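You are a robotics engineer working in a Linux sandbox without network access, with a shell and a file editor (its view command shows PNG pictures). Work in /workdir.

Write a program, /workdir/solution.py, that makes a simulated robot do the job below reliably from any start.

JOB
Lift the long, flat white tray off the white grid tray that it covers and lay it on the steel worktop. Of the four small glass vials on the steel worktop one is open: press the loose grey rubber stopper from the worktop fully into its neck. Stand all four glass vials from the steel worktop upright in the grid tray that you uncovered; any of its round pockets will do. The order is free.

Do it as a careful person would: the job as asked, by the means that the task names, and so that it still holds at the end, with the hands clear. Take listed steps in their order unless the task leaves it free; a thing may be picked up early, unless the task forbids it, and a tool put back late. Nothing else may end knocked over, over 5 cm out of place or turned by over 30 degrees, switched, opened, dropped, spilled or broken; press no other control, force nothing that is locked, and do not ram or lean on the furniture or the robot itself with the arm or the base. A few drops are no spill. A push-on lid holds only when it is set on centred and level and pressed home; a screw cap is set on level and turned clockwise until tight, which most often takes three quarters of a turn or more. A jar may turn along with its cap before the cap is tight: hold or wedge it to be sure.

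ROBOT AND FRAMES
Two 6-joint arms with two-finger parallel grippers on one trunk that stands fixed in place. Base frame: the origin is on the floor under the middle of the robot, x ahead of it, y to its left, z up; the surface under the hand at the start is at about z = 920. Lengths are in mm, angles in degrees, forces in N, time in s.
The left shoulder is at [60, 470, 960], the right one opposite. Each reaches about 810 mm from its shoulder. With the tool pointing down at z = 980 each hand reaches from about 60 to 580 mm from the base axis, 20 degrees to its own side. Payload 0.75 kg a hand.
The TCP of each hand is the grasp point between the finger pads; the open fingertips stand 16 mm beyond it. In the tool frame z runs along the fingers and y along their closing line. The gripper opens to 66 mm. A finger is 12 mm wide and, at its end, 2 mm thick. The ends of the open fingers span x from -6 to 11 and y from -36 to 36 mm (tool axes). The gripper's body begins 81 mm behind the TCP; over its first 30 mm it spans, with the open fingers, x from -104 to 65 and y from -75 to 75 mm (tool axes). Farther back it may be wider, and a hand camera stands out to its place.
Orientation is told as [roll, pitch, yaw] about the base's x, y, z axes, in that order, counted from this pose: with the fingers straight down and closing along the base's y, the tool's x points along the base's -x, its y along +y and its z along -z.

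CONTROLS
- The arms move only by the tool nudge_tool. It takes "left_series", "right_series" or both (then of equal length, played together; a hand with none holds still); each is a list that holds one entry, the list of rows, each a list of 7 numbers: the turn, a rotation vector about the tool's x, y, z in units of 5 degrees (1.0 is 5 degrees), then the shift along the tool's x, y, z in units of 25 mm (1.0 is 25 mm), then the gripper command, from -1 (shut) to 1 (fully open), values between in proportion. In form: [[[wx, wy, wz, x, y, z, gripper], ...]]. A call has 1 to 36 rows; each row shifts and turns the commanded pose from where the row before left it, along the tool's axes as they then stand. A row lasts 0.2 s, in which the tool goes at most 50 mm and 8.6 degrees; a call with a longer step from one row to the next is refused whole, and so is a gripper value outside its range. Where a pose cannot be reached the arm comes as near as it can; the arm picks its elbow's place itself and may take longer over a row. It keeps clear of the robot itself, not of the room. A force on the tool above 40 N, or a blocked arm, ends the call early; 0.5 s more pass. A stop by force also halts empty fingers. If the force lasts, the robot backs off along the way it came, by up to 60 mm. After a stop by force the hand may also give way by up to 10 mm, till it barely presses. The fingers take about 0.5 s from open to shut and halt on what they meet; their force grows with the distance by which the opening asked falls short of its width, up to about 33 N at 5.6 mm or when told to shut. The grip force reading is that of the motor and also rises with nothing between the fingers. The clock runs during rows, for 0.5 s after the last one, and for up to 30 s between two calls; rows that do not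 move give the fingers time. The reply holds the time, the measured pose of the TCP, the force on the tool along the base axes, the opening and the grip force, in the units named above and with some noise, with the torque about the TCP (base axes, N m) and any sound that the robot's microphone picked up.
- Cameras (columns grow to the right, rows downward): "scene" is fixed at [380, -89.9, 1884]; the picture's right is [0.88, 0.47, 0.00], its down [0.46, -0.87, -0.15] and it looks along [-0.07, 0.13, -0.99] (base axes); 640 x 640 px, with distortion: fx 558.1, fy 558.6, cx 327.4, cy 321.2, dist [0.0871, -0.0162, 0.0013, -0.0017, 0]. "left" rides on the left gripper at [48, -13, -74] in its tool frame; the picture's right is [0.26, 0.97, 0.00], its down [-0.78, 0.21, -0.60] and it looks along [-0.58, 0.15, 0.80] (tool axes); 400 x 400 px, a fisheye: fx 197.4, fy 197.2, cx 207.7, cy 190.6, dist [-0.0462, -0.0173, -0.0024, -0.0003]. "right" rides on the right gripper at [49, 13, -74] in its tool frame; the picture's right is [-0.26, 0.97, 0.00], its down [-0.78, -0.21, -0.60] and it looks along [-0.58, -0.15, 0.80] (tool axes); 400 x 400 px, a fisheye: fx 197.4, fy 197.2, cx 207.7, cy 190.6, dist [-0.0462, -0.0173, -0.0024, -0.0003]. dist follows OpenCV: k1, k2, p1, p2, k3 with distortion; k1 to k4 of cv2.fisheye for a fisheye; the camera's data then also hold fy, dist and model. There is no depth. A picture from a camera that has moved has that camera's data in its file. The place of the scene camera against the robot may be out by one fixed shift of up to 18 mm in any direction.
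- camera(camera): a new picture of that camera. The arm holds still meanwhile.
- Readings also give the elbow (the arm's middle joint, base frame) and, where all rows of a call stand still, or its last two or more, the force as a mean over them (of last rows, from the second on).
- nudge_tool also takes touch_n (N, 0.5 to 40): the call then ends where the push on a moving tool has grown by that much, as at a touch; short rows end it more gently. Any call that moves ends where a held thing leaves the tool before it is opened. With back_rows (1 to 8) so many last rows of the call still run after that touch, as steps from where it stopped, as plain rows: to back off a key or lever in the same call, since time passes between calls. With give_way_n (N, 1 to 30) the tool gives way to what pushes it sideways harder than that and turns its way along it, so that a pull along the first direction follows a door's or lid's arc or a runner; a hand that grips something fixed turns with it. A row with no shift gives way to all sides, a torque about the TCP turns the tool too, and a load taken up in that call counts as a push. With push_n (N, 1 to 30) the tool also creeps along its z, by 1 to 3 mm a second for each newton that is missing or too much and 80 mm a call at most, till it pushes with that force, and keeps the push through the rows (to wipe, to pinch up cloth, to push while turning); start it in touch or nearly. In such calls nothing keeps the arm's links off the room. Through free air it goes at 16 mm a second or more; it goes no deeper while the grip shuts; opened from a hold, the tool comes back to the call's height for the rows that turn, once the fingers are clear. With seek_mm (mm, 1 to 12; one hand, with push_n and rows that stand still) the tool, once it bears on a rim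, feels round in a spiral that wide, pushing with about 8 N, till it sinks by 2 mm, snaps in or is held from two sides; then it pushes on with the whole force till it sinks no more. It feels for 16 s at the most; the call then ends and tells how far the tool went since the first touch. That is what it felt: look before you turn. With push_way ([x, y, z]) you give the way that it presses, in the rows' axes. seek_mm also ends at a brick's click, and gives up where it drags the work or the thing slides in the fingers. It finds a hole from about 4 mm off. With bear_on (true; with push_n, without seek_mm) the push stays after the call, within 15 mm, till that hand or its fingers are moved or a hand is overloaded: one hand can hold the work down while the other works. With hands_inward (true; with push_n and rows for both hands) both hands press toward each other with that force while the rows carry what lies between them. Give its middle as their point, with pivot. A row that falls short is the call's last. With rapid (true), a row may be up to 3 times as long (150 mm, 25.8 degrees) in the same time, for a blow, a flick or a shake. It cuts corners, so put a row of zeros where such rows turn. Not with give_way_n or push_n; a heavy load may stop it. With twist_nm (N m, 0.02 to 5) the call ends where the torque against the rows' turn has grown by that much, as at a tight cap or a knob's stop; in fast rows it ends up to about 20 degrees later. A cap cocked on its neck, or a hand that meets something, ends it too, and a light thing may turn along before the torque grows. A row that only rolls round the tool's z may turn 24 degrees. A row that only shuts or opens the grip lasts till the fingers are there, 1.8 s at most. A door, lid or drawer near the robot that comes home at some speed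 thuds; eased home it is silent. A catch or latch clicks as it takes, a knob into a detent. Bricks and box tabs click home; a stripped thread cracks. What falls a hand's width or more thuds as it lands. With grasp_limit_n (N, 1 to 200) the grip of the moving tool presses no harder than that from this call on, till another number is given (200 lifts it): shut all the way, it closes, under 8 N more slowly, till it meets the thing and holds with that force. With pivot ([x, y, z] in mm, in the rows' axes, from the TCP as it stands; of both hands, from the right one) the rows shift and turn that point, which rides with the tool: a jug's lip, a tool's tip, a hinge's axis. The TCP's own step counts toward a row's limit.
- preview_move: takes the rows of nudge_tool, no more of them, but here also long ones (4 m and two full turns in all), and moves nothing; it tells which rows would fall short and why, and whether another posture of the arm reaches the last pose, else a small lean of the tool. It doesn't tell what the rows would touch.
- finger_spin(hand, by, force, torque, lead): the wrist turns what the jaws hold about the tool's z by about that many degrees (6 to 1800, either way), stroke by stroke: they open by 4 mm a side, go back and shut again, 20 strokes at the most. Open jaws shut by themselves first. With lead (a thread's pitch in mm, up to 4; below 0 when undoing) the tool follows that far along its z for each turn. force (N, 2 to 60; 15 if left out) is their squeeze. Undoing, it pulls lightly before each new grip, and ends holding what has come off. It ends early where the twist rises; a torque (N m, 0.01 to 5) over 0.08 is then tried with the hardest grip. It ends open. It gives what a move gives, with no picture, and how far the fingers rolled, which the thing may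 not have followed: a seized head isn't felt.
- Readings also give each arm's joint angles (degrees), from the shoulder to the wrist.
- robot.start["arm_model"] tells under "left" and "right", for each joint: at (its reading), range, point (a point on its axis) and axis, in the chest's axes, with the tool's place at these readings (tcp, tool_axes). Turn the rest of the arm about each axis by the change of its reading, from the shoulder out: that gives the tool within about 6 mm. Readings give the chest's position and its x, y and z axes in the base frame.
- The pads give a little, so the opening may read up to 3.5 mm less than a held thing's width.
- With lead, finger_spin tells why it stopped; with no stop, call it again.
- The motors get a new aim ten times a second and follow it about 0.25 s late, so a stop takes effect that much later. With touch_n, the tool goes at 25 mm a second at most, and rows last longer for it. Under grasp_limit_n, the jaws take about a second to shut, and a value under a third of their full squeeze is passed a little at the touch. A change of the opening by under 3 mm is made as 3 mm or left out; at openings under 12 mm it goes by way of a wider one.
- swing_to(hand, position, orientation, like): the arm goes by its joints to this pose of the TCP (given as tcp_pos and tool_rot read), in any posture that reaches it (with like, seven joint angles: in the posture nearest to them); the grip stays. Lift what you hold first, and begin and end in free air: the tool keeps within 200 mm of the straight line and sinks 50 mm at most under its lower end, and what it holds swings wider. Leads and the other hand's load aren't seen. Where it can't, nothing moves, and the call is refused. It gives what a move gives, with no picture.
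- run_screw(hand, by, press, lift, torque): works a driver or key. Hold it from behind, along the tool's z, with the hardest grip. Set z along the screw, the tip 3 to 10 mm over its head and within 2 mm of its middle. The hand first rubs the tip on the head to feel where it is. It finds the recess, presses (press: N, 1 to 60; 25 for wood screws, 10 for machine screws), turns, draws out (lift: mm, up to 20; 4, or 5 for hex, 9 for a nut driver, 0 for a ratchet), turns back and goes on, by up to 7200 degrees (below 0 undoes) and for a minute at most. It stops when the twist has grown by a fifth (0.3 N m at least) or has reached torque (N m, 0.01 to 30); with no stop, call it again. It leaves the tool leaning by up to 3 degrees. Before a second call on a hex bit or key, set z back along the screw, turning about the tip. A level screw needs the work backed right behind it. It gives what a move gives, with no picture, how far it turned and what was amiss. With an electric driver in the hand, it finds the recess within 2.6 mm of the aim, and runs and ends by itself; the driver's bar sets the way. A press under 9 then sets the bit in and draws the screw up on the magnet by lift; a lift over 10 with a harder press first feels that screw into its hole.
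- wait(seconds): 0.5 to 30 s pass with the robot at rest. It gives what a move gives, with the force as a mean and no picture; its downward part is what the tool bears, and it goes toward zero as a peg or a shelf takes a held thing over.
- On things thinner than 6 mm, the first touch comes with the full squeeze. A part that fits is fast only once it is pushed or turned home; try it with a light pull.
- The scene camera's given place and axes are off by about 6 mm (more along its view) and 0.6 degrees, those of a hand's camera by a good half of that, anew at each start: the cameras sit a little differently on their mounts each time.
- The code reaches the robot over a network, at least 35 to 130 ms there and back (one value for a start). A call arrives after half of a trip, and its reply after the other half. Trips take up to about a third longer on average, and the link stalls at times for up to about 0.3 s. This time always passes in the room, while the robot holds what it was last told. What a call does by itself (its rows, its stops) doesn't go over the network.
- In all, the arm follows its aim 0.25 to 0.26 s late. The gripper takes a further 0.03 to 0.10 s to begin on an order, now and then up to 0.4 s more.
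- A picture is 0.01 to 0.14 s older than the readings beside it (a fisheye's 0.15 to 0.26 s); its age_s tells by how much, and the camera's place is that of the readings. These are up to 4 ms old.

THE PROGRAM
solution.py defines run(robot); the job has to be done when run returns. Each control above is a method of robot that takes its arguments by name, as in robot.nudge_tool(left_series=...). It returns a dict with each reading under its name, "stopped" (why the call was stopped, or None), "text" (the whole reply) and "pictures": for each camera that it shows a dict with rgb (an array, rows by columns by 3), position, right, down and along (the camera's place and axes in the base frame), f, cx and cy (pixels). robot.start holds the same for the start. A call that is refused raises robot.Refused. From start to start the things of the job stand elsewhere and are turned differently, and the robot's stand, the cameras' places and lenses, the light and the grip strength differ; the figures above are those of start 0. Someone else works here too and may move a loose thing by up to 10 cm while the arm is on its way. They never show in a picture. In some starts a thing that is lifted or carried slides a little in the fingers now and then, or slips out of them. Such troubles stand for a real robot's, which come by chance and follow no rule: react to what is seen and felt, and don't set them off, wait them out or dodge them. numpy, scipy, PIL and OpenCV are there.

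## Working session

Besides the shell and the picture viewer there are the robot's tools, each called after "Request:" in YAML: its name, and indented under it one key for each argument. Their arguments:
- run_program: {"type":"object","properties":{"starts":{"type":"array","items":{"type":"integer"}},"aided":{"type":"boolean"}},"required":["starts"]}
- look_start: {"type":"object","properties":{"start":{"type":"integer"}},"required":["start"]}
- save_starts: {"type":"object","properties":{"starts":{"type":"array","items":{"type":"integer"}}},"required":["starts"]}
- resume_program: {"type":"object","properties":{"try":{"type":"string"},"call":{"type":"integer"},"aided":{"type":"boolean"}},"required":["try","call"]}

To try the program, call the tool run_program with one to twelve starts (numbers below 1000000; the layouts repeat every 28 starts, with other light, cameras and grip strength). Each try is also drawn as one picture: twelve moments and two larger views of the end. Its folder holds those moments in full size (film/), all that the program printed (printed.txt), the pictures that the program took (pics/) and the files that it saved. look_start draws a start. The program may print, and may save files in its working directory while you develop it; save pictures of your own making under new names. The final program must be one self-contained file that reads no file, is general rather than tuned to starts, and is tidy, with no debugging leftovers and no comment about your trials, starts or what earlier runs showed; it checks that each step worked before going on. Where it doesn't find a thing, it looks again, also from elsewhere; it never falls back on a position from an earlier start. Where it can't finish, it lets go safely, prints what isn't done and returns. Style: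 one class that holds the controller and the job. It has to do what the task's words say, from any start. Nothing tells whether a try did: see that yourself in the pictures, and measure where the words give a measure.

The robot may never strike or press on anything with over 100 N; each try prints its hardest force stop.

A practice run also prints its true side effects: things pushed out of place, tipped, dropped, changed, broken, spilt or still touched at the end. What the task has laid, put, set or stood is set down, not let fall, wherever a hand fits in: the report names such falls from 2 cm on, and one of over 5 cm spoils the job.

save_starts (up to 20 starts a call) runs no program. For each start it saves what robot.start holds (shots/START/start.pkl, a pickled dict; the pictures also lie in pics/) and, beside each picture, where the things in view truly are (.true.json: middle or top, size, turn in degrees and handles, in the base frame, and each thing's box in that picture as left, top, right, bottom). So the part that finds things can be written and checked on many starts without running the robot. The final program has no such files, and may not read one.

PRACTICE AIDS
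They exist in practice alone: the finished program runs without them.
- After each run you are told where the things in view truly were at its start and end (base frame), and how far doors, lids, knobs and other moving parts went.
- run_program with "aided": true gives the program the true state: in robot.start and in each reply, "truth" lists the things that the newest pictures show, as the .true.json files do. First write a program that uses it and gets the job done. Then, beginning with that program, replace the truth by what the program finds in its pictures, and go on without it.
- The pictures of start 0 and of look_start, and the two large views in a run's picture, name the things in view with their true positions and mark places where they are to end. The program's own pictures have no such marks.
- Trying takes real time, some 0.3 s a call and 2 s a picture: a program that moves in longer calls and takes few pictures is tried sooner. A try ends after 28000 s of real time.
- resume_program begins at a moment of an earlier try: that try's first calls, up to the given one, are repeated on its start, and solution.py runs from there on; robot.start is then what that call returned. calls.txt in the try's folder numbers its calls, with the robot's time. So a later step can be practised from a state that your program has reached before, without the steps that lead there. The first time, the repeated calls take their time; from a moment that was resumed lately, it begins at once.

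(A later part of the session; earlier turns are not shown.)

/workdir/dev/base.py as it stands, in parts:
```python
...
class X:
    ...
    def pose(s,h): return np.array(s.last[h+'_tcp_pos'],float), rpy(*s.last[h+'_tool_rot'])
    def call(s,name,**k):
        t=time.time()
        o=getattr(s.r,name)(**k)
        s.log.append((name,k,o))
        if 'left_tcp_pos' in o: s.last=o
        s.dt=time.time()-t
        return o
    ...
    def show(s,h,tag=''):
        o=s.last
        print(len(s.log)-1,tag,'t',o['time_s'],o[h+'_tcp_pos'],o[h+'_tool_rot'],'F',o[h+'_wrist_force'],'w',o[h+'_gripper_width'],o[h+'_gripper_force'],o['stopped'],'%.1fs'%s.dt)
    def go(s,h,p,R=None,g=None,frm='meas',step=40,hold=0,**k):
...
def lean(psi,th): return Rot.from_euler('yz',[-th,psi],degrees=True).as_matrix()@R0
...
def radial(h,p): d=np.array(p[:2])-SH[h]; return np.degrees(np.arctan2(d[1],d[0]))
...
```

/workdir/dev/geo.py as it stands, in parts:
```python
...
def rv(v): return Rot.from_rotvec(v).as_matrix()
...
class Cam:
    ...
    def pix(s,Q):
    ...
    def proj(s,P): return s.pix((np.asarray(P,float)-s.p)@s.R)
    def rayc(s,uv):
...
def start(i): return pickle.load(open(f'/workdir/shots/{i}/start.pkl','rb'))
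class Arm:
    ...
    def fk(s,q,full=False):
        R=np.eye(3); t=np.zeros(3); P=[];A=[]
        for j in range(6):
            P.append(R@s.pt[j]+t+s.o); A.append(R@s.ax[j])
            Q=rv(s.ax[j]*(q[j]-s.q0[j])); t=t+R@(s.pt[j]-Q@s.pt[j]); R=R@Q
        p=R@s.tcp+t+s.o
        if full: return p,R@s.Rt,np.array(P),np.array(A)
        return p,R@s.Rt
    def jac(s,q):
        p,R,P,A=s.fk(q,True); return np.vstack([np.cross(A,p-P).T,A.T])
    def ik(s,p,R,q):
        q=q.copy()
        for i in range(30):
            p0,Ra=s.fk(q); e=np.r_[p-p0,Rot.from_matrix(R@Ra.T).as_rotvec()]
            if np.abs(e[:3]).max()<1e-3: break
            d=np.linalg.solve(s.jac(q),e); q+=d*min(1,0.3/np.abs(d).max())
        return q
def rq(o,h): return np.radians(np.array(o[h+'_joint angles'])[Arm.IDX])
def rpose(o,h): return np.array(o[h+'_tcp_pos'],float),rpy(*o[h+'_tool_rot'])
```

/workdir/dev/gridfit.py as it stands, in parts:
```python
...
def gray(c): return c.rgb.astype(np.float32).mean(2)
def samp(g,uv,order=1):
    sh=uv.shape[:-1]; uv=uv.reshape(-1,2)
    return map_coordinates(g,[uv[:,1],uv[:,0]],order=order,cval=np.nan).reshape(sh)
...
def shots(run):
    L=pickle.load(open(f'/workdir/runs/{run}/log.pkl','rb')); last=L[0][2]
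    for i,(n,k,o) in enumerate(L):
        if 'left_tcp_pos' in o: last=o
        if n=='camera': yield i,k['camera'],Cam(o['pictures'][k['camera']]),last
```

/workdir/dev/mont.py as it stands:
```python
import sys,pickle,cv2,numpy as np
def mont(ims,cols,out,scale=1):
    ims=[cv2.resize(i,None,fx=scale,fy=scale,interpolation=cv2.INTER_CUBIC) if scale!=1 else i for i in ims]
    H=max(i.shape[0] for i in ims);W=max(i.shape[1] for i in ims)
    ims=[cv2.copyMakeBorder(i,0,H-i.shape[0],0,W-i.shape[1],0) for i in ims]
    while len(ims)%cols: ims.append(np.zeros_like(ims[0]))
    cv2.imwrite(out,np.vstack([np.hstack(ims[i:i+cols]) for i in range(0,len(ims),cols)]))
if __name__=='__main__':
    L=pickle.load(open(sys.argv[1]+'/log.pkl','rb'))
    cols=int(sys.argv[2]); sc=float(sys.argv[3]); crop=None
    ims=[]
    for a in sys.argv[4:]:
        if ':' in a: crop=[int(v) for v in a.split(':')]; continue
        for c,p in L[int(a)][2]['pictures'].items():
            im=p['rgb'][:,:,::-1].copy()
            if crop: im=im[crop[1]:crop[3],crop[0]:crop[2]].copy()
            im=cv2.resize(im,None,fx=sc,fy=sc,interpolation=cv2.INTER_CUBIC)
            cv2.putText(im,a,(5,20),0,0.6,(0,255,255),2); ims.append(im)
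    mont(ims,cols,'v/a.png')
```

```bash
cd /workdir; cat > /tmp/t3.py <<'E'
import sys,time; sys.path.insert(0,'dev')
from gridfit import *
from mont import mont
np.set_printoptions(precision=2,suppress=True,linewidth=200,sign=' ')
ims=[]
for i in range(0,10):
    st=start(i); s=''
    for h in ['left','right']:
        c=Cam(st['pictures'][h]); p,R=rpose(st,h)
        s+=f" {h[0]} {R.T@(c.p-p)} {R.T@c.R[:,2]} f{c.fx} {c.cx} {c.cy}"
    print(i,s,c.k[:2])
S={i:(h,c,o) for i,h,c,o in shots('006_start3')}
for i in [63,65,69,71,73]:
    h,c,o=S[i]; p,R=rpose(o,h); w=o[h+'_gripper_width']
    g=(np.clip(c.rgb[:,:,::-1]/255.,0,1)**0.5*255).astype(np.uint8)
    im=cv2.resize(g[100:350,60:360],None,fx=2,fy=2,interpolation=cv2.INTER_CUBIC)
    for sg in [-1,1]:
        for x,z in [(11,0),(-6,0),(8,16),(-4,16)]:
            u=c.proj(p+R@np.array([x,sg*w/2,z])); cv2.circle(im,tuple(((u-[60,100]+.25)*2).astype(int)),2,(0,0,255) if x>0 else (0,255,0),-1)
    cv2.putText(im,f'{w}',(5,20),0,.6,(0,255,255),2); ims.append(im)
# median over starts, in a common virtual camera
ref=S[63][1]; U,V=np.meshgrid(np.arange(60,360,.5),np.arange(100,350,.5)); d=ref.rayc(np.stack([U,V],-1))
st=[]
for i in range(28):
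    c=Cam(start(i)['pictures']['right']); uv=c.pix(d).astype(np.float32); st.append(cv2.remap(gray(c),uv[...,0],uv[...,1],cv2.INTER_LINEAR)<60)
ims.append(cv2.cvtColor((255-np.mean(st,0)*255).astype(np.uint8),cv2.COLOR_GRAY2BGR))
mont(ims,3,'v/a.png')
E
python3 /tmp/t3.py
```

```text
0  l [ 48.36 -13.91 -74.1 ] [-0.58  0.15  0.8 ] f197.4 207.7 190.6 r [ 49.28  13.64 -72.79] [-0.58 -0.15  0.8 ] f197.4 207.7 190.6 [-0.05 -0.02]
1  l [ 49.56 -13.31 -74.28] [-0.58  0.15  0.8 ] f197.4 207.7 190.6 r [ 48.48  13.76 -73.17] [-0.58 -0.15  0.8 ] f197.4 207.7 190.6 [-0.05 -0.02]
2  l [ 49.06 -12.01 -73.77] [-0.58  0.15  0.8 ] f197.4 207.7 190.6 r [ 47.88  12.76 -73.06] [-0.58 -0.15  0.8 ] f197.4 207.7 190.6 [-0.05 -0.02]
3  l [ 47.69 -12.68 -74.03] [-0.58  0.15  0.8 ] f197.4 207.7 190.6 r [ 49.39  12.55 -73.17] [-0.58 -0.15  0.8 ] f197.4 207.7 190.6 [-0.05 -0.02]
4  l [ 47.99 -12.49 -74.21] [-0.58  0.15  0.8 ] f197.4 207.7 190.6 r [ 48.99  12.03 -73.1 ] [-0.58 -0.15  0.8 ] f197.4 207.7 190.6 [-0.05 -0.02]
5  l [ 47.89 -13.13 -73.89] [-0.58  0.15  0.8 ] f197.4 207.7 190.6 r [ 49.48  12.25 -73.16] [-0.58 -0.15  0.8 ] f197.4 207.7 190.6 [-0.05 -0.02]
6  l [ 48.16 -13.84 -73.97] [-0.58  0.15  0.8 ] f197.4 207.7 190.6 r [ 49.48  13.16 -73.06] [-0.58 -0.15  0.8 ] f197.4 207.7 190.6 [-0.05 -0.02]
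7  l [ 47.92 -12.5  -74.03] [-0.58  0.15  0.8 ] f197.4 207.7 190.6 r [ 48.69  12.37 -73.05] [-0.58 -0.15  0.8 ] f197.4 207.7 190.6 [-0.05 -0.02]
8  l [ 47.92 -13.66 -74.28] [-0.58  0.15  0.8 ] f197.4 207.7 190.6 r [ 49.49  13.02 -73.2 ] [-0.58 -0.15  0.8 ] f197.4 207.7 190.6 [-0.05 -0.02]
9  l [ 47.69 -13.33 -73.99] [-0.58  0.15  0.8 ] f197.4 207.7 190.6 r [ 49.13  12.66 -73.23] [-0.58 -0.15  0.8 ] f197.4 207.7 190.6 [-0.05 -0.02]
```

View /workdir/v/a.png

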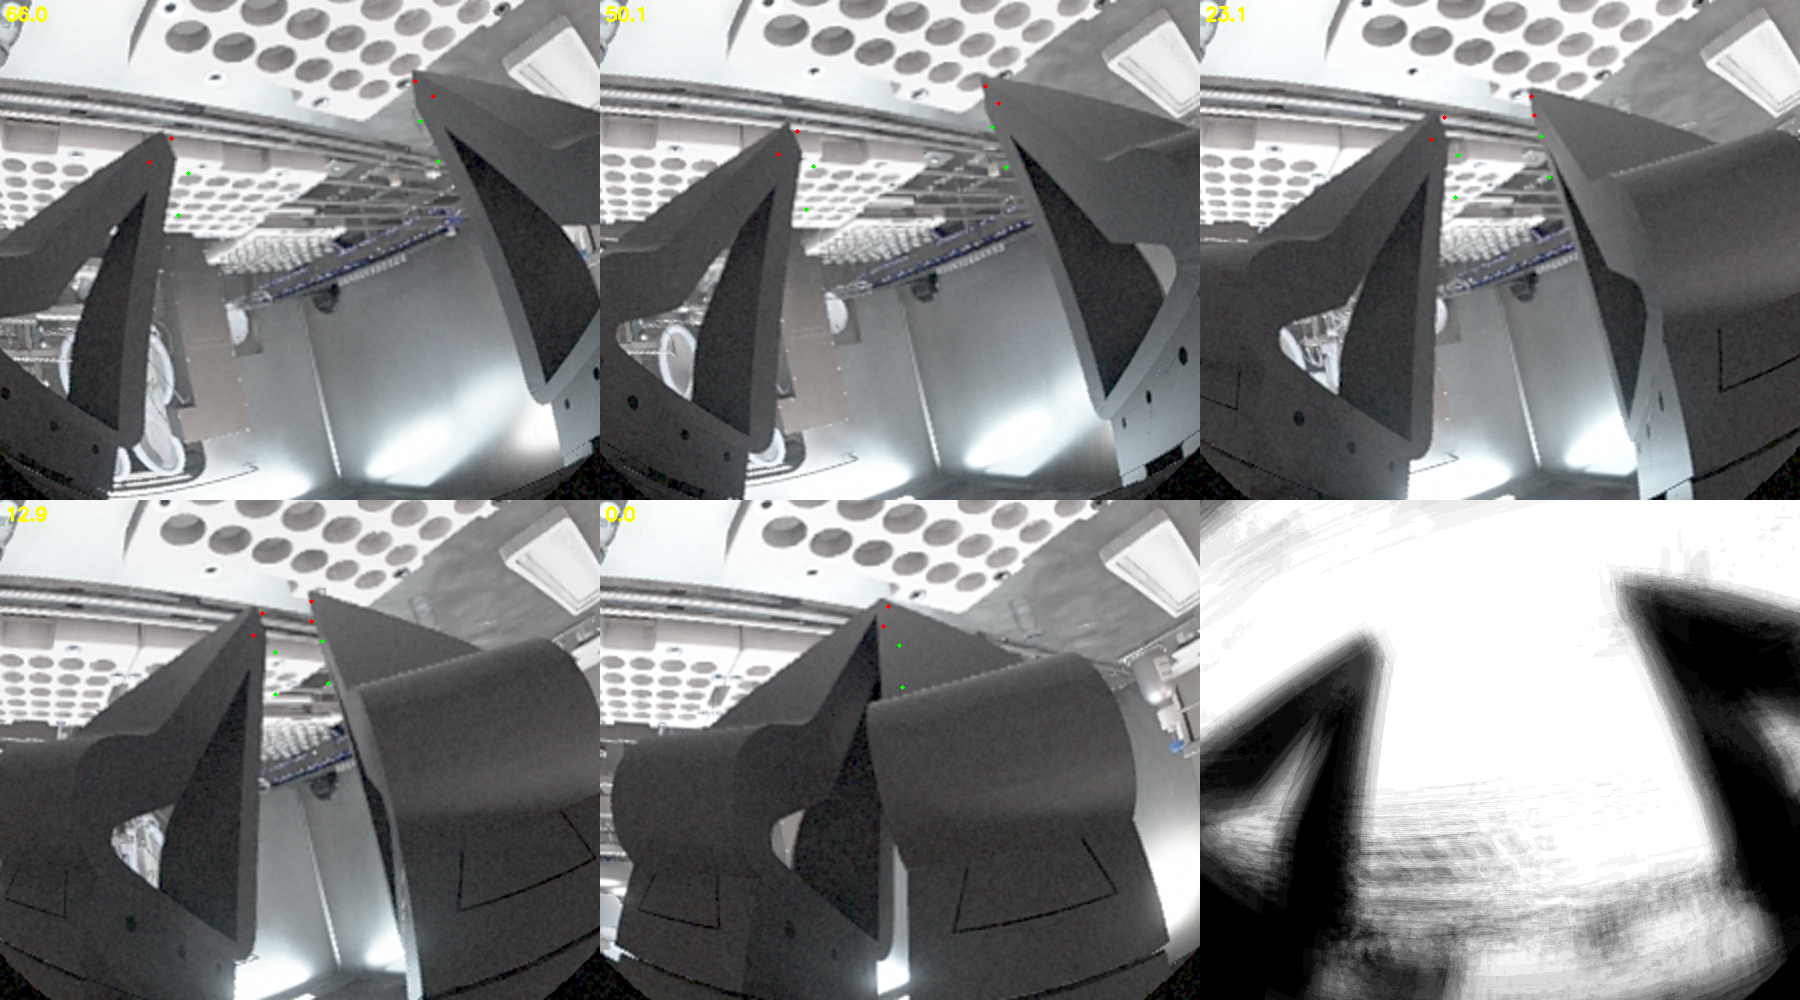

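```bash
cd /workdir; cat > /tmp/t4.py <<'E'
import sys,time; sys.path.insert(0,'dev')
from gridfit import *
from mont import mont
from scipy.sparse import lil_matrix
np.set_printoptions(precision=2,suppress=True,linewidth=200,sign=' ')
V=[]
def add(key,h,c,o):
    p,R=rpose(o,h); c=copy.copy(c); c.p=R.T@(c.p-p); c.R=R.T@c.R
    V.append(dict(key=(key,h),c=c,w=o[h+'_gripper_width'],g=cv2.GaussianBlur(gray(c),(0,0),0.6)))
for i in range(28):
    st=start(i)
    for h in ['left','right']: add(i,h,Cam(st['pictures'][h]),st)
for i,h,c,o in shots('006_start3'):
    if h!='scene' and (o[h+'_gripper_width']<60 and o[h+'_gripper_width']>10 or i in(9,17,78,102)): add(3,h,c,o)
for i,h,c,o in shots('003_start3'):
    if h!='scene' and o[h+'_gripper_width']>10: add(3,h,c,o)
for i,h,c,o in shots('004_start3'):
    if i in (19,28,32): add(3,h,c,o)
keys=sorted({v['key'] for v in V})
# m: far edge x0,slope,y0 ; tip z ; outer edge x0,xs,y0,ys
m0=np.array([1.5,0.19,0.0,16.,9.5,-0.36,1.5,-0.22])
def pts(m,w,sg):
    z=np.linspace(12,-30,15); far=np.c_[m[0]+m[1]*(z-16),np.full_like(z,m[2]),z]
    x=np.linspace(3.5,7.5,4); tip=np.c_[x,np.full_like(x,m[2]),np.full_like(x,m[3])]
    z=np.linspace(14,-6,11); out=np.c_[m[4]+m[5]*(z-16),m[6]+m[7]*(z-16),z]
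    P=np.vstack([far,tip,out]); P[:,1]=sg*(P[:,1]+w/2)
    T=np.vstack([np.tile([m[1],0,1],(15,1)),np.tile([1,0,0],(4,1)),np.tile([m[5],sg*m[7],1],(11,1))])
    return P,T
def camv(v,x):
    c=copy.copy(v['c']); c.p=c.p+x[:3]; c.R=rv(np.radians(x[3:]))@c.R; return c
def find(v,m,x,reach):
    c=camv(v,x); r=[]
    for sg in (-1,1):
        P,T=pts(m,v['w'],sg); p=c.proj(P); tv=c.proj(P+.1*T)-p; nv=np.c_[tv[:,1],-tv[:,0]]; nv/=np.linalg.norm(nv,axis=1)[:,None]
        mid=c.proj(np.array([8,sg*(v['w']/2+2),0.])); far=c.proj(P*[1,1,1]+np.vstack([np.tile([-1,0,0],(15,1)),np.tile([0,0,1],(4,1)),np.tile([1,sg,0],(11,1))])*.1)
        nv*=np.sign(((far-p)*nv).sum(1))[:,None]
        s=np.arange(-reach-1,reach+1.01,0.25); pr=np.nan_to_num(samp(v['g'],p[:,None]+s[:,None]*nv[:,None]))
        pr=(pr/255)**1.0*255
        d=pr[:,4:]-pr[:,:-4]; s=s[2:-2]; dd=d*(pr[:,:-4]<130)
        k=dd[:,2:-2].argmax(1)+2; I=np.arange(len(d)); a0,b0,c0=d[I,k-2],d[I,k],d[I,k+2]
        off=s[k]+0.5*np.clip(0.5*(a0-c0)/(a0-2*b0+c0-1e-6),-1,1)
        ok=(b0>18)&(b0>=a0)&(b0>=c0)
        if (c.p[1]*sg>0) and v['w']<30: ok[:19]=False
        r.append((sg,ok,p+off[:,None]*nv,nv))
    v['e']=r
X=np.zeros((len(keys),6)); m=m0.copy()
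def res(v,m,x):
    c=camv(v,x); return np.concatenate([(((c.proj(pts(m,v['w'],sg)[0])-uv)*nv).sum(1))*ok for sg,ok,uv,nv in v['e']])
for v in V: v['k']=keys.index(v['key'])
for it,reach in enumerate([12,8,4,2,2]):
    for v in V: find(v,m,X[v['k']],reach)
    def f(y):
        m=y[:8]; X=y[8:].reshape(-1,6)
        return np.r_[np.concatenate([res(v,m,X[v['k']]) for v in V]),(X/[3,3,3,.35,.35,.35]).ravel()*0.3,(m-m0)*0.01]
    sp=lil_matrix((len(V)*60+X.size+8,8+X.size)); sp[:len(V)*60,:8]=1; sp[-8:,:8]=1
    for i,v in enumerate(V): sp[i*60:i*60+60,8+6*v['k']:14+6*v['k']]=1
    for i in range(X.size): sp[len(V)*60+i,8+i]=1
    o=least_squares(f,np.r_[m,X.ravel()],jac_sparsity=sp,loss='soft_l1',f_scale=reach/6,x_scale='jac',max_nfev=25)
    m=o.x[:8]; X=o.x[8:].reshape(-1,6); e=o.fun[:len(V)*60]; print(reach,m.round(3).tolist(),'mad',np.median(abs(e[e!=0])),(e!=0).mean())
for h in ['left','right']:
    Y=X[[k[1]==h for k in keys]]; print(h,Y.mean(0),Y.std(0),abs(Y).max(0),'s3',X[keys.index((3,h))])
ims=[]
for v in [V[0],V[1],V[11],V[58],V[62],V[-2]]:
    c=camv(v,X[v['k']]); g=(np.clip(c.rgb[:,:,::-1]/255.,0,1)**0.5*255).astype(np.uint8)
    im=cv2.resize(g[110:280,100:330],None,fx=2.5,fy=2.5,interpolation=cv2.INTER_CUBIC)
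    for sg in (-1,1):
        for u in c.proj(pts(m,v['w'],sg)[0]): cv2.circle(im,tuple(np.round((u-[100,110]+.5)*2.5-.5).astype(int)),1,(0,0,255),-1)
    ims.append(im)
mont(ims,3,'v/a.png')
E
time python3 /tmp/t4.py
```

```text
12 [-1.483, 0.167, 2.008, 20.761, 11.776, -0.24, 1.88, -0.412] mad 0.25721057171558526 0.8643459915611814
8 [-5.824, 0.166, 2.526, 24.422, 8.976, -0.245, 4.613, -0.266] mad 0.17838438400754875 0.8959915611814346
4 [-6.619, 0.168, 2.76, 24.816, 8.454, -0.244, 4.342, -0.291] mad 0.16444087539216756 0.8362869198312236
2 [-6.705, 0.168, 2.764, 24.816, 8.321, -0.245, 4.439, -0.288] mad 0.1539635325915708 0.8120253164556962
2 [-6.716, 0.168, 2.751, 24.748, 8.26, -0.246, 4.457, -0.287] mad 0.15225178185990257 0.809915611814346
left [ 0.36  2.68  0.63  1.48  0.02  0.5 ] [ 2.66  1.87  3.26  0.35  0.32  0.23] [  6.98   5.87  12.04   2.06   0.7    1.02] s3 [-0.17 -1.32  1.28  0.84  0.7   0.24]
right [-0.27 -2.5  -0.67 -1.6  -0.02 -0.34] [ 2.52  3.02  4.35  0.42  0.29  1.55] [  5.26   7.22  12.44   2.57   0.92   6.32] s3 [-1.63 -2.13  0.63 -2.06 -0.14 -0.99]
real	0m41.780s
user	0m38.250s
sys	0m0.191s
```

View /workdir/v/a.png

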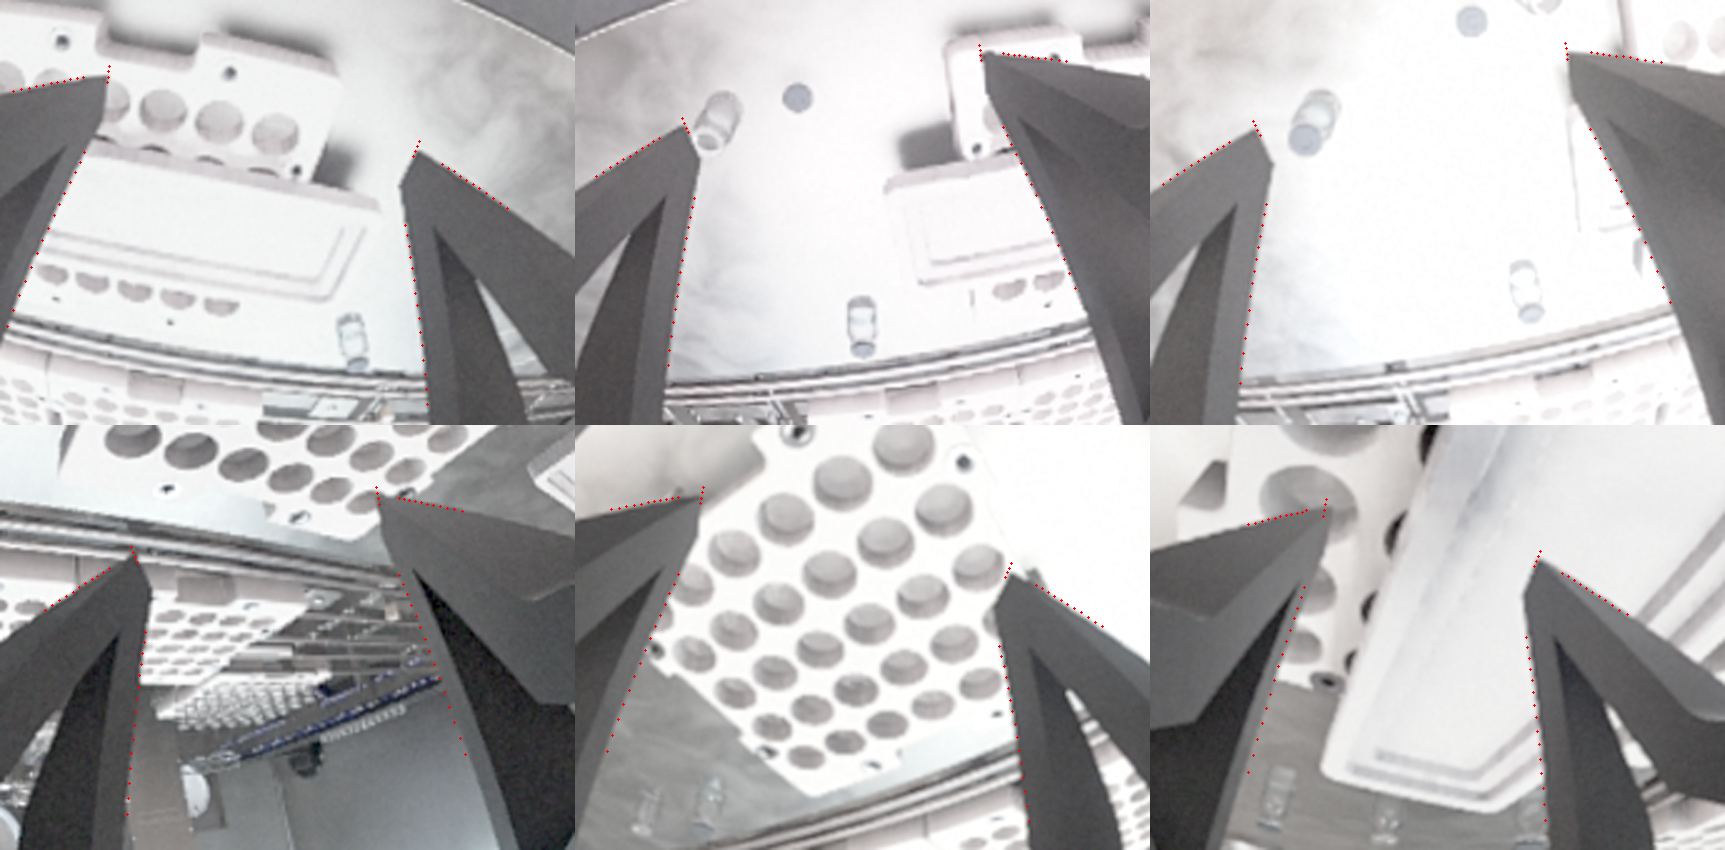

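```bash
cd /workdir; python3 - <<'E'
s=open('/tmp/t4.py').read()
s=s.replace("m0=np.array([1.5,0.19,0.0,16.,9.5,-0.36,1.5,-0.22])","m0=np.array([1.5,0.19,0.0,16.,9.5,-0.36,1.5,-0.22,-0.03])")
s=s.replace("far=np.c_[m[0]+m[1]*(z-16),np.full_like(z,m[2]),z]","far=np.c_[m[0]+m[1]*(z-16),m[2]+m[8]*(z-16),z]")
s=s.replace("x=np.linspace(3.5,7.5,4)","x=m[0]+m[1]*(m[3]-16)+np.linspace(2,6,4)")
s=s.replace("y[:8]","y[:9]").replace("y[8:]","y[9:]").replace("X.size+8,8+X.size","X.size+9,9+X.size").replace(":8]=1",":9]=1").replace("sp[-8:","sp[-9:").replace("8+6*v['k']:14+6*v['k']","9+6*v['k']:15+6*v['k']").replace("8+i]","9+i]").replace("o.x[:8]","o.x[:9]").replace("o.x[8:]","o.x[9:]")
s=s.replace("(X/[3,3,3,.35,.35,.35]).ravel()*0.3","(X/[3,3,3,.25,.25,.25]).ravel()*0.5").replace("(m-m0)*0.01","(m-m0)*np.array([.01,.01,.01,30 if it<2 else .01,.01,.01,.01,.01,.01])")
s=s.replace("[12,8,4,2,2]","[12,8,4,3,2,2]")
s+="\nprint(X[:16].round(1)); pickle.dump((keys,X),open('/tmp/mounts.pkl','wb'))"
open('/tmp/t4.py','w').write(s)
E
time python3 /tmp/t4.py
```

```text
12 [-1.198, 0.328, 0.157, 16.002, 8.681, -0.232, 1.753, -0.505, -0.084] mad 0.2521721080524394 0.8616033755274262
8 [-1.148, 0.364, 0.135, 16.001, 8.329, -0.212, 3.361, -0.379, -0.099] mad 0.17813426920729078 0.8907172995780591
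4 [-1.514, 0.36, 0.103, 16.9, 8.599, -0.207, 2.944, -0.42, -0.098] mad 0.16122515653995392 0.8723628691983122
3 [-1.343, 0.362, 0.124, 16.906, 8.566, -0.207, 2.955, -0.421, -0.099] mad 0.15518410466551025 0.8715189873417721
2 [-1.262, 0.362, 0.064, 16.739, 8.571, -0.206, 2.894, -0.422, -0.099] mad 0.1523343911688585 0.8681434599156118
2 [-1.329, 0.361, 0.073, 16.683, 8.507, -0.206, 2.834, -0.422, -0.099] mad 0.15065857856401846 0.8647679324894515
left [ 0.18  0.26  0.46 -0.08  0.02  0.01] [ 2.89  2.13  2.99  0.11  0.08  0.17] [  7.88   4.    10.99   0.29   0.19   0.41] s3 [ 0.53 -2.94  1.8  -0.29  0.   -0.09]
right [-0.38 -0.04 -0.67  0.06 -0.03  0.08] [ 2.68  2.97  3.96  0.41  0.12  1.09] [  5.38   9.35  12.18   1.52   0.32   4.32] s3 [-1.65  0.53  0.92 -0.27 -0.32 -0.47]
[[ 1.7  3.2  1.7  0.1  0.1 -0.4]
 [-2.2  0.4 -5.5  0.1 -0.2 -0.3]
 [-2.3  3.3  2.5 -0.1 -0.1 -0. ]
 [ 0.3 -1.7 -1.4 -0.1  0.  -0.1]
 [-5.2 -2.5  3.5  0.  -0.1  0.4]
 [-0.3  1.1 -0.9  0.  -0.  -0.3]
 [ 0.5 -2.9  1.8 -0.3  0.  -0.1]
 [-1.7  0.5  0.9 -0.3 -0.3 -0.5]
 [-3.5 -0.5 -0.1  0.1  0.  -0.1]
 [-0.9  0.3 -1.6 -0.2 -0.1 -0.1]
 [ 3.9  3.8 -2.5 -0.2  0.  -0.1]
 [-4.2  0.2 -0.6 -0.4 -0.1 -0. ]
 [ 3.2 -1.4 -0.3  0.2 -0.  -0.2]
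 [-1.1  2.7 -5.6 -0.3 -0.1 -0.4]
 [-1.1  0.1  2.  -0.2  0.  -0.1]
 [-0.8 -0.6 -0.6  0.1 -0.  -0.1]]
real	0m38.131s
user	0m35.655s
sys	0m0.220s
```

```bash
cd /workdir; (cat dev/base.py; sed -n '/^class Arm/,$p' dev/geo.py; cat <<'E'
def rv(v): return Rot.from_rotvec(v).as_matrix()
def ortho(M):
    u,_,vt=np.linalg.svd(M); return u@vt
def run(robot):
    x=X(robot); h='right'; A=Arm(robot.start,h); rec=[]
    st=dict(p=x.pose(h)[0],R=x.pose(h)[1])
    def path(qs,tag):
        rows=[]
        for q in qs:
            p,R=A.fk(q); rows+=x.rows(st['p'],st['R'],p,R,1.,25); st.update(p=p,R=R)
        o=x.call('nudge_tool',right_series=[rows])
        qm=A.ik(*x.pose(h),rq(o,h)); rec.append((tag,np.degrees(qs[-1]),np.degrees(qm),np.degrees(rq(o,h)),st['p'],x.pose(h)[0],o['time_s'],o[h+'_wrist_force'],o[h+'_wrist_torque']))
    try:
        for k,(P,th) in enumerate([([400,-30,1030],25),([330,-150,1010],0)]):
            q0=A.ik(np.array(P,float),lean(radial(h,P),th),rq(x.last,h))
            path([q0,q0],'go')
            for j in range(5):
                amp=[0.1,0.3,0.3,0.3,0.3][j]
                for s in [1,2,3,4,5,4,3,2,1,0,-1,-2,-3,-4,-5,-4,-3,-2,-1,0]:
                    q=q0.copy(); q[j]+=np.radians(amp*s); path([q],f'tri{k}{j}')
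            rng=np.random.default_rng(k)
            for mode in range(3):
              for t in range(6):
                q=q0+np.radians(rng.uniform(-1,1,6)*[1,2.5,2.5,1,2.5,1]); path([q,q],'off')
                a=np.radians([0.,1.6,-1.2,0,0.8,0])
                if mode==0: seq=[q0]*3
                if mode==1: seq=[q0+a*(1-i/12)*(-1)**i for i in range(12)]+[q0]
                if mode==2: seq=[q0+a*(1-(i//2)/8)*(-1)**(i//2) for i in range(16)]+[q0]
                path(seq,f'dith{k}{mode}')
    finally:
        pickle.dump(rec,open('rec.pkl','wb'))
E
) > solution.py
```

```text
(no output)
```

Request:
run_program:
  starts: [3]

```text
start 3: the program ran to its end; ended at 305 s after 274 calls; force stops 0; side effects: none; picture: runs/007_start3/film.png
truly, at the start (base frame, mm): flat white tray middle [430.0, 50.0, 957.0], turned -90.0 degrees; steel worktop top [426.0, 197.0, 920.0], turned -90.0 degrees; glass vial middle [440.0, -212.0, 944.0], turned 170.0 degrees; side grid tray middle [430.0, 50.0, 934.0], turned -90.0 degrees; stoppered vial middle [530.0, 250.0, 944.0], turned -90.0 degrees; stoppered vial middle [520.0, -150.0, 944.0], turned -90.0 degrees; stoppered vial middle [360.0, -250.0, 944.0], turned -90.0 degrees; rubber stopper middle [360.0, -250.0, 966.0], turned -90.0 degrees; rubber stopper middle [330.0, -150.0, 925.0], turned -90.0 degrees; rubber stopper middle [520.0, -150.0, 966.0], turned -90.0 degrees; rubber stopper middle [530.0, 250.0, 966.0], turned -90.0 degrees
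truly, at the end (base frame, mm): flat white tray middle [430.0, 50.0, 957.0], turned -90.0 degrees; steel worktop top [426.0, 197.0, 920.0], turned -90.0 degrees; glass vial middle [440.0, -212.0, 944.0], turned 170.0 degrees; side grid tray middle [430.0, 50.0, 934.0], turned -90.0 degrees; stoppered vial middle [530.0, 250.0, 944.0], turned -90.0 degrees; stoppered vial middle [520.0, -150.0, 944.0], turned -90.0 degrees; stoppered vial middle [360.0, -250.0, 944.0], turned -90.0 degrees; rubber stopper middle [330.0, -150.0, 925.0], turned -90.0 degrees; rubber stopper middle [360.0, -250.0, 966.0], turned -90.0 degrees; rubber stopper middle [520.0, -150.0, 966.0], turned -90.0 degrees; rubber stopper middle [530.0, 250.0, 966.0], turned -90.0 degrees; central grid tray middle [766.0, -126.0, 934.0], turned -90.0 degrees
```

```bash
cd /workdir; python3 -c "import matplotlib; print(matplotlib.__version__)"; cat > /tmp/t5.py <<'E'
import pickle,numpy as np
np.set_printoptions(precision=2,suppress=True,linewidth=220,sign=' ')
R=pickle.load(open('runs/007_start3/rec.pkl','rb'))
for k in range(2):
    for j in range(5):
        r=[x for x in R if x[0]==f'tri{k}{j}']
        print(k,j,'c-m',np.array([x[1][j]-x[2][j] for x in r]))
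    for m in range(3):
        r=[x for x in R if x[0]==f'dith{k}{m}']
        D=np.array([x[1]-x[2] for x in r]); P=np.array([x[4]-x[5] for x in r])
        print(k,'dither',m,'dq',D.mean(0),D.std(0),'p',P.mean(0),P.std(0))
r=[x for x in R if x[0]=='tri01']
for x in r[:12]: print(x[1]-x[2],x[7],x[8])
E
python3 /tmp/t5.py
```

```text
0 0 c-m [ 0.31  0.21  0.21  0.22  0.15 -0.04 -0.14 -0.22 -0.23 -0.19 -0.27 -0.34 -0.23 -0.18 -0.27 -0.17 -0.06  0.04  0.09  0.06]
0 1 c-m [ 0.12  0.42  0.46  0.39  0.26 -0.12 -0.46 -0.72 -1.   -1.25 -1.54 -1.87 -2.03 -2.04 -2.01 -1.66 -1.35 -1.09 -0.73 -0.44]
0 2 c-m [ 0.32  0.07  0.26  0.3   0.63  0.29  0.04 -0.22 -0.51 -0.01 -0.31 -0.05  0.28  0.29 -0.1   0.16  0.56  0.69  0.5   0.37]
0 3 c-m [ 0.31  0.45  0.57  0.71  0.14  0.01  0.01 -0.13 -0.26  0.08 -0.22 -0.05 -0.02 -0.16 -0.28  0.14  0.44  0.57  0.24  0.42]
0 4 c-m [ 0.06  0.27 -0.09  0.27  0.45 -0.07 -0.54 -0.18 -0.52 -0.32 -0.28 -0.2  -0.41 -0.13 -0.46 -0.06  0.35  0.3   0.4  -0.13]
0 dither 0 dq [-0.01 -0.06  0.07  0.02 -0.19 -0.  ] [ 0.21  0.36  0.27  0.15  0.18  0.18] p [ 0.22  0.25  0.4 ] [ 1.99  0.98  4.22]
0 dither 1 dq [ 0.03 -1.09  0.29 -0.03 -0.25  0.03] [ 0.03  0.31  0.22  0.04  0.17  0.14] p [-1.02 -0.98  9.02] [ 0.27  0.52  2.77]
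0 dither 2 dq [-0.03 -0.83  0.29 -0.   -0.25 -0.14] [ 0.08  0.28  0.22  0.13  0.21  0.14] p [-0.43 -1.07  6.42] [ 0.52  0.52  1.91]
1 0 c-m [-0.03  0.07  0.14  0.12  0.19  0.1  -0.   -0.1  -0.14 -0.08 -0.16 -0.16 -0.26 -0.16 -0.09  0.01  0.11  0.21  0.22  0.17]
1 1 c-m [-0.95 -0.65 -0.38 -0.06  0.21 -0.08 -0.42 -0.71 -1.02 -1.26 -1.52 -1.82 -1.94 -1.53 -1.68 -1.29 -1.01 -0.73 -0.41 -0.14]
1 2 c-m [ 0.54  0.8   0.72  0.42  0.35  0.03 -0.23 -0.26 -0.42 -0.16 -0.1  -0.28 -0.17 -0.18 -0.22  0.28  0.54  0.54  0.65  0.57]
1 3 c-m [ 0.1  -0.    0.2  -0.01  0.29 -0.01 -0.31 -0.2  -0.1  -0.1  -0.3  -0.3  -0.2  -0.09 -0.39 -0.09  0.21  0.    0.3  -0.  ]
1 4 c-m [ 0.15  0.38  0.35  0.54  0.37 -0.04  0.06 -0.12  0.21 -0.1  -0.4  -0.06 -0.37 -0.24 -0.01  0.17  0.4   0.19  0.37  0.61]
1 dither 0 dq [-0.09 -0.91  0.19 -0.07  0.1  -0.1 ] [ 0.15  0.49  0.19  0.18  0.3   0.19] p [-0.52 -2.03  5.7 ] [ 1.53  1.44  2.78]
1 dither 1 dq [-0.03 -0.59  0.22 -0.05  0.06 -0.12] [ 0.07  0.41  0.11  0.1   0.16  0.12] p [-0.68 -1.45  3.18] [ 0.46  0.46  3.2 ]
1 dither 2 dq [-0.03 -0.72  0.3   0.    0.05  0.05] [ 0.1   0.12  0.18  0.06  0.22  0.21] p [-1.13 -1.65  3.72] [ 0.79  0.57  1.38]
[-0.    0.12  0.16  0.21 -0.08 -0.28] [3.6, 4.5, 5.2] [-0.35, 0.12, -0.06]
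[ 0.04  0.42  0.05  0.08  0.03 -0.18] [-1.9, -2.5, 2.6] [-0.04, -0.1, 0.05]
[ 0.01  0.46 -0.15  0.09 -0.21 -0.22] [-9.0, -13.6, -4.8] [0.22, -0.17, 0.02]
[ 0.04  0.39 -0.2  -0.04  0.1  -0.13] [-10.3, -12.1, -5.1] [0.16, -0.22, -0.01]
[ 0.03  0.26 -0.16  0.14  0.   -0.13] [-12.5, -16.1, -7.2] [0.29, -0.16, 0.06]
[ 0.04 -0.12 -0.07 -0.15 -0.21 -0.09] [-4.6, -4.3, -1.1] [-0.18, 0.06, -0.02]
[-0.01 -0.46  0.02  0.2  -0.36 -0.28] [-2.6, -3.7, -1.7] [-0.17, 0.1, 0.01]
[ 0.   -0.72 -0.04  0.09 -0.14 -0.22] [3.2, 2.9, 0.3] [-0.22, 0.21, 0.03]
[ 0.01 -1.   -0.07  0.09 -0.13 -0.21] [-4.9, -6.4, -6.0] [0.24, -0.13, 0.02]
[ 0.01 -1.25 -0.14  0.09  0.19 -0.22] [11.7, 15.5, 4.1] [-0.25, 0.11, -0.02]
[-0.02 -1.54 -0.07  0.21  0.12 -0.3 ] [12.8, 16.6, 3.6] [-0.27, 0.11, 0.0]
[ 0.01 -1.87  0.01  0.09 -0.04 -0.22] [3.1, 5.2, -4.0] [0.2, -0.23, -0.03]Traceback (most recent call last):
  File "<string>", line 1, in <module>
    import matplotlib; print(matplotlib.__version__)
    ^^^^^^^^^^^^^^^^^
ModuleNotFoundError: No module named 'matplotlib'
```

```bash
cd /workdir; (cat dev/base.py; sed -n '/^class Arm/,$p' dev/geo.py; cat <<'E'
def rv(v): return Rot.from_rotvec(v).as_matrix()
def ortho(M):
    u,_,vt=np.linalg.svd(M); return u@vt
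def run(robot):
    np.set_printoptions(precision=2,suppress=True,linewidth=220,sign=' ')
    x=X(robot); h='right'; A=Arm(robot.start,h)
    st=dict(p=x.pose(h)[0],R=x.pose(h)[1])
    def path(qs):
        rows=[]
        for q in qs:
            p,R=A.fk(q); rows+=x.rows(st['p'],st['R'],p,R,1.,25); st.update(p=p,R=R)
        o=x.call('nudge_tool',right_series=[rows]); st['q']=qs[-1].copy()
        return A.ik(*x.pose(h),rq(o,h))
    rng=np.random.default_rng(0)
    D=np.radians([[-.22,.2],[-2,.4],[-.3,.55],[-.25,.35],[-.38,.38],[-.3,.3]])
    for k,(P,th) in enumerate([([395,-45,1012],25),([330,-150,985],0)]):
        P=np.array(P,float); R=lean(radial(h,P),th)
        q0=A.ik(P,R,rq(x.last,h))
        qu=A.ik(P+[0,0,40],R,q0); path([qu])
        for dd in ([0,0,40],[10,0,45],[0,0,30]):
            t=x.last['time_s']
            x.call('swing_to',hand=h,position=(P+dd).tolist(),orientation=[0,-th,float(radial(h,P))]); st.update(p=P+dd,R=R)
            print('swing',x.last['time_s']-t,P+dd-x.pose(h)[0],np.degrees(A.ik(P+dd,R,q0)-A.ik(*x.pose(h),q0)),'%.1f'%x.dt)
        for mode in range(4):
          for t in range(5):
            qu=A.ik(P+[*rng.uniform(-15,15,2),40],R,q0); path([qu])
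            qm=path([qu+(q0-qu)*f+D[:,1]*[0,1,0,0,0,0] for f in np.linspace(.15,1,7)])
            errs=[]; z0=x.pose(h)[0][2]-P[2]; extra=np.zeros(6)
            for it in range(9):
                e=P-x.pose(h)[0]; errs.append(np.linalg.norm(e[:2]))
                if errs[-1]<0.4 and (mode!=9): break
                J=A.jac(qm)[:2][:,[0,4]]; d=np.zeros(6); d[[0,4]]=np.linalg.solve(J,e[:2]); mm=np.zeros(6); mm[[0,4]]=np.abs(d[[0,4]])*np.linalg.norm(J,axis=0)
                q=st['q'].copy(); act=mm>0.25
                if mode==0:
                    for j in np.where(act)[0]:
                        want=qm[j]+d[j]*0.8+D[j,int(d[j]>0)]*0.9
                        q[j]=max(want,q[j]+0.7*d[j]) if d[j]>0 else min(want,q[j]+0.7*d[j])
                    qm=path([q])
                elif mode==1:
                    q[act]=(qm+d+extra)[act] if it==0 else (q+d)[act]
                    a=np.radians([0.6,0,0,0,1.2,0])*act
                    qm=path([q+a*(1-i/8)*(-1)**i for i in range(8)]+[q])
                elif mode==2:
                    q[act]=(qm+d+extra)[act] if it==0 else (q+d)[act]
                    a=np.radians([0.,0,-1.2,0,0.8,0])
                    qm=path([q+a*(1-i/8)*(-1)**i for i in range(8)]+[q])
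                elif mode==3:
                    q[act]=(q+0.8*d)[act]; qm=path([q,q])
            p0=x.pose(h)[0]; q=st['q'].copy(); q[1]=qm[1]+D[1,1]
            seq=[q+np.radians([0,1.,0,0,0,0])*f for f in np.linspace(.2,1,5)]
            path(seq); print(k,mode,'z0 %.1f'%z0,np.array(errs),'descent',x.pose(h)[0]-p0)
E
) > solution.py
```

```text
(no output)
```

Request:
run_program:
  starts: [3]
  aided: true

```text
start 3: the program ran to its end; ended at 562 s after 346 calls; force stops 0; side effects: none; picture: runs/008_start3/film.png
truly, at the start (base frame, mm): flat white tray middle [430.0, 50.0, 957.0], turned -90.0 degrees; steel worktop top [426.0, 197.0, 920.0], turned -90.0 degrees; glass vial middle [440.0, -212.0, 944.0], turned 170.0 degrees; side grid tray middle [430.0, 50.0, 934.0], turned -90.0 degrees; stoppered vial middle [530.0, 250.0, 944.0], turned -90.0 degrees; stoppered vial middle [520.0, -150.0, 944.0], turned -90.0 degrees; stoppered vial middle [360.0, -250.0, 944.0], turned -90.0 degrees; rubber stopper middle [360.0, -250.0, 966.0], turned -90.0 degrees; rubber stopper middle [330.0, -150.0, 925.0], turned -90.0 degrees; rubber stopper middle [520.0, -150.0, 966.0], turned -90.0 degrees; rubber stopper middle [530.0, 250.0, 966.0], turned -90.0 degrees
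truly, at the end (base frame, mm): flat white tray middle [426.0, 3.0, 957.0], turned -103.0 degrees; steel worktop top [426.0, 197.0, 920.0], turned -90.0 degrees; glass vial middle [440.0, -212.0, 944.0], turned 170.0 degrees; side grid tray middle [430.0, 50.0, 934.0], turned -90.0 degrees; stoppered vial middle [530.0, 250.0, 944.0], turned -90.0 degrees; stoppered vial middle [520.0, -150.0, 944.0], turned -90.0 degrees; stoppered vial middle [360.0, -250.0, 944.0], turned -90.0 degrees; rubber stopper middle [330.0, -150.0, 925.0], turned -90.0 degrees; rubber stopper middle [360.0, -250.0, 966.0], turned -90.0 degrees; rubber stopper middle [520.0, -150.0, 966.0], turned -90.0 degrees; rubber stopper middle [530.0, 250.0, 966.0], turned -90.0 degrees; central grid tray middle [766.0, -126.0, 934.0], turned -90.0 degrees
4.97  4.15  1.    1.5   0.78  0.36] descent [  1.6   0.5 -20.5]
0 2 z0 -29.5 [ 5.83  5.13  0.92  0.64  0.71  0.85  0.32] descent [  1.6   0.4 -15.5]
0 2 z0 -29.5 [ 5.38  1.62  0.61  0.41  1.92  1.12  1.02  0.92  1.61] descent [  0.9   0.3 -16. ]
0 3 z0 -22.6 [ 5.19  1.75  0.81  1.1   1.32  0.41  0.41  0.32] descent [  0.7   0.  -14.9]
0 3 z0 -21.4 [ 4.43  1.5   1.    1.53  1.08  0.85  1.77  1.66  1.12] descent [  0.2   1.3 -18.8]
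0 3 z0 -15.2 [ 4.65  0.58  0.22] descent [  1.2   1.5 -23.2]
0 3 z0 -28.6 [ 5.55  1.75  0.64  0.64  0.82  0.92  0.81  0.73  0.54] descent [  1.5   1.4 -11.9]
0 3 z0 -29.6 [ 4.85  1.21  1.2   1.6   0.57  0.78  0.32] descent [  1.7   0.5 -11.3]
swing 0.8000000000000114 [-1.1 -3.4 16.9] [-0.23 -2.3  -0.    0.09  0.3  -0.28] 0.3
swing 0.8999999999999773 [  2.1   0.3  12.3] [-0.2  -0.99 -0.96  0.02  0.25 -0.34] 0.6
swing 0.9000000000000341 [-2.  -0.3 14.7] [ 0.13 -2.04  0.05  0.1  -0.1   0.08] 0.3
1 0 z0 -4.5 [ 1.02  0.3 ] descent [  0.    1.  -12.1]
1 0 z0 -5.7 [ 1.94  2.    0.91  0.54  0.14] descent [ -1.8  -0.2 -12.5]
1 0 z0 -17.6 [ 1.73  1.28  0.94  1.    0.54  0.82  1.03  1.14  0.51] descent [  0.6  -1.1 -11.9]
1 0 z0 -6.6 [ 1.08  0.57  0.63  0.61  0.41  0.64  0.4 ] descent [ -1.3  -0.8 -11.8]
1 0 z0 -13.1 [ 1.7   0.5   0.5   0.72  1.03  0.76  0.71  0.22] descent [  0.6  -0.9 -10.2]
1 1 z0 -9.7 [ 1.33  1.7   0.61  0.22] descent [ -0.3   0.3 -11.4]
1 1 z0 -8.3 [ 2.33  0.45  0.2 ] descent [  0.2   0.3 -13.2]
1 1 z0 -5.3 [ 1.99  1.8   1.    0.22] descent [  0.3   0.3 -12.5]
1 1 z0 -17.7 [ 1.35  0.5   0.1 ] descent [  0.6  -0.3 -15.1]
1 1 z0 -6.1 [ 2.52  0.67  0.14] descent [ -0.1  -0.1 -14.4]
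1 2 z0 -5.1 [ 2.73  2.01  0.42  0.72  1.82  1.02  0.4   0.94  0.89] descent [  0.1   0.8 -14. ]
1 2 z0 -6.1 [ 1.8   0.58  0.54  0.71  0.41  1.43  0.41  0.32] descent [  0.    0.1 -15.2]
1 2 z0 -8.4 [ 2.95  2.76  1.08  0.32] descent [  0.5   0.  -13.5]
1 2 z0 -16.8 [ 1.94  1.1   0.54  0.45  0.22] descent [  0.1  -0.3 -16.2]
1 2 z0 -6.3 [ 2.2   1.63  1.71  1.3   0.67  1.56  0.32] descent [  1.4   0.  -14.3]
1 3 z0 -20.5 [ 3.49  1.58  1.46  1.43  1.22  0.91  0.92  0.85  0.81] descent [  0.3  -0.7 -15.3]
1 3 z0 -18.7 [ 3.91  2.26  1.03  1.32  1.2   1.    0.94  0.89  0.63] descent [ -0.4   1.2 -14.1]
1 3 z0 -7.5 [ 1.87  0.85  0.91  1.99  1.63  0.98  1.22  1.2   1.39] descent [ -0.9  -0.2 -14. ]
1 3 z0 -20.4 [ 1.66  0.91  0.82  0.57  0.73  0.82  1.    0.9   0.7 ] descent [  1.    1.1 -16.1]
1 3 z0 -21.4 [ 3.11  0.5   0.36] descent [ -0.7  -0.7 -15.8]
```

```bash
cd /workdir; cat runs/008_start3/printed.txt | head -24
```

```text
swing 0.7999999999999998 [-1.   0.9  2.7] [ 0.09 -0.25 -0.03  0.16 -0.13  0.06] 0.3
swing 0.9000000000000004 [ 2.4  1.2  8. ] [-0.2  -0.08 -1.13  0.23  0.21 -0.3 ] 0.3
swing 0.8999999999999995 [-1.6 -0.5 15.3] [ 0.12 -1.66  0.14 -0.07 -0.38  0.19] 0.3
0 0 z0 -11.8 [ 1.34  1.08  0.91  0.1 ] descent [  2.2   0.6 -15.8]
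0 0 z0 -7.0 [ 0.58  0.36] descent [ -0.9   0.8 -17.9]
0 0 z0 -28.4 [ 2.12  2.15  1.34  0.72  0.22] descent [  1.7   0.8 -12.6]
0 0 z0 -29.0 [ 0.85  0.22] descent [  0.9  -0.1 -11.8]
0 0 z0 -28.0 [ 3.44  2.33  0.8   0.86  0.85  0.99  0.45  0.2 ] descent [ -0.4   0.8 -11.8]
0 1 z0 -6.5 [ 1.94  3.33  0.91  0.5   1.17  1.2   1.44  0.14] descent [  0.9   0.6 -19.5]
0 1 z0 -12.3 [ 2.69  2.91  2.    0.45  1.2   0.42  0.78  0.42  0.51] descent [  0.4   0.5 -18.4]
0 1 z0 -9.3 [ 2.94  4.66  1.33  1.75  0.58  0.2 ] descent [  0.5   0.5 -21.6]
0 1 z0 -27.8 [ 4.44  2.73  1.34  1.63  0.72  1.26  0.36] descent [  0.7   0.9 -15.7]
0 1 z0 -11.4 [ 2.3   1.9   0.42  0.86  1.12  0.2 ] descent [  1.7   1.8 -22.6]
0 2 z0 -6.0 [ 2.62  1.46  0.86  0.5   1.17  0.6   0.14] descent [  1.5   1.4 -22.9]
0 2 z0 -28.3 [ 4.78  5.39  0.5   0.86  0.98  0.28] descent [  1.5   0.  -15.3]
0 2 z0 -16.3 [ 4.97  4.15  1.    1.5   0.78  0.36] descent [  1.6   0.5 -20.5]
0 2 z0 -29.5 [ 5.83  5.13  0.92  0.64  0.71  0.85  0.32] descent [  1.6   0.4 -15.5]
0 2 z0 -29.5 [ 5.38  1.62  0.61  0.41  1.92  1.12  1.02  0.92  1.61] descent [  0.9   0.3 -16. ]
0 3 z0 -22.6 [ 5.19  1.75  0.81  1.1   1.32  0.41  0.41  0.32] descent [  0.7   0.  -14.9]
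0 3 z0 -21.4 [ 4.43  1.5   1.    1.53  1.08  0.85  1.77  1.66  1.12] descent [  0.2   1.3 -18.8]
0 3 z0 -15.2 [ 4.65  0.58  0.22] descent [  1.2   1.5 -23.2]
0 3 z0 -28.6 [ 5.55  1.75  0.64  0.64  0.82  0.92  0.81  0.73  0.54] descent [  1.5   1.4 -11.9]
0 3 z0 -29.6 [ 4.85  1.21  1.2   1.6   0.57  0.78  0.32] descent [  1.7   0.5 -11.3]
swing 0.8000000000000114 [-1.1 -3.4 16.9] [-0.23 -2.3  -0.    0.09  0.3  -0.28] 0.3
```

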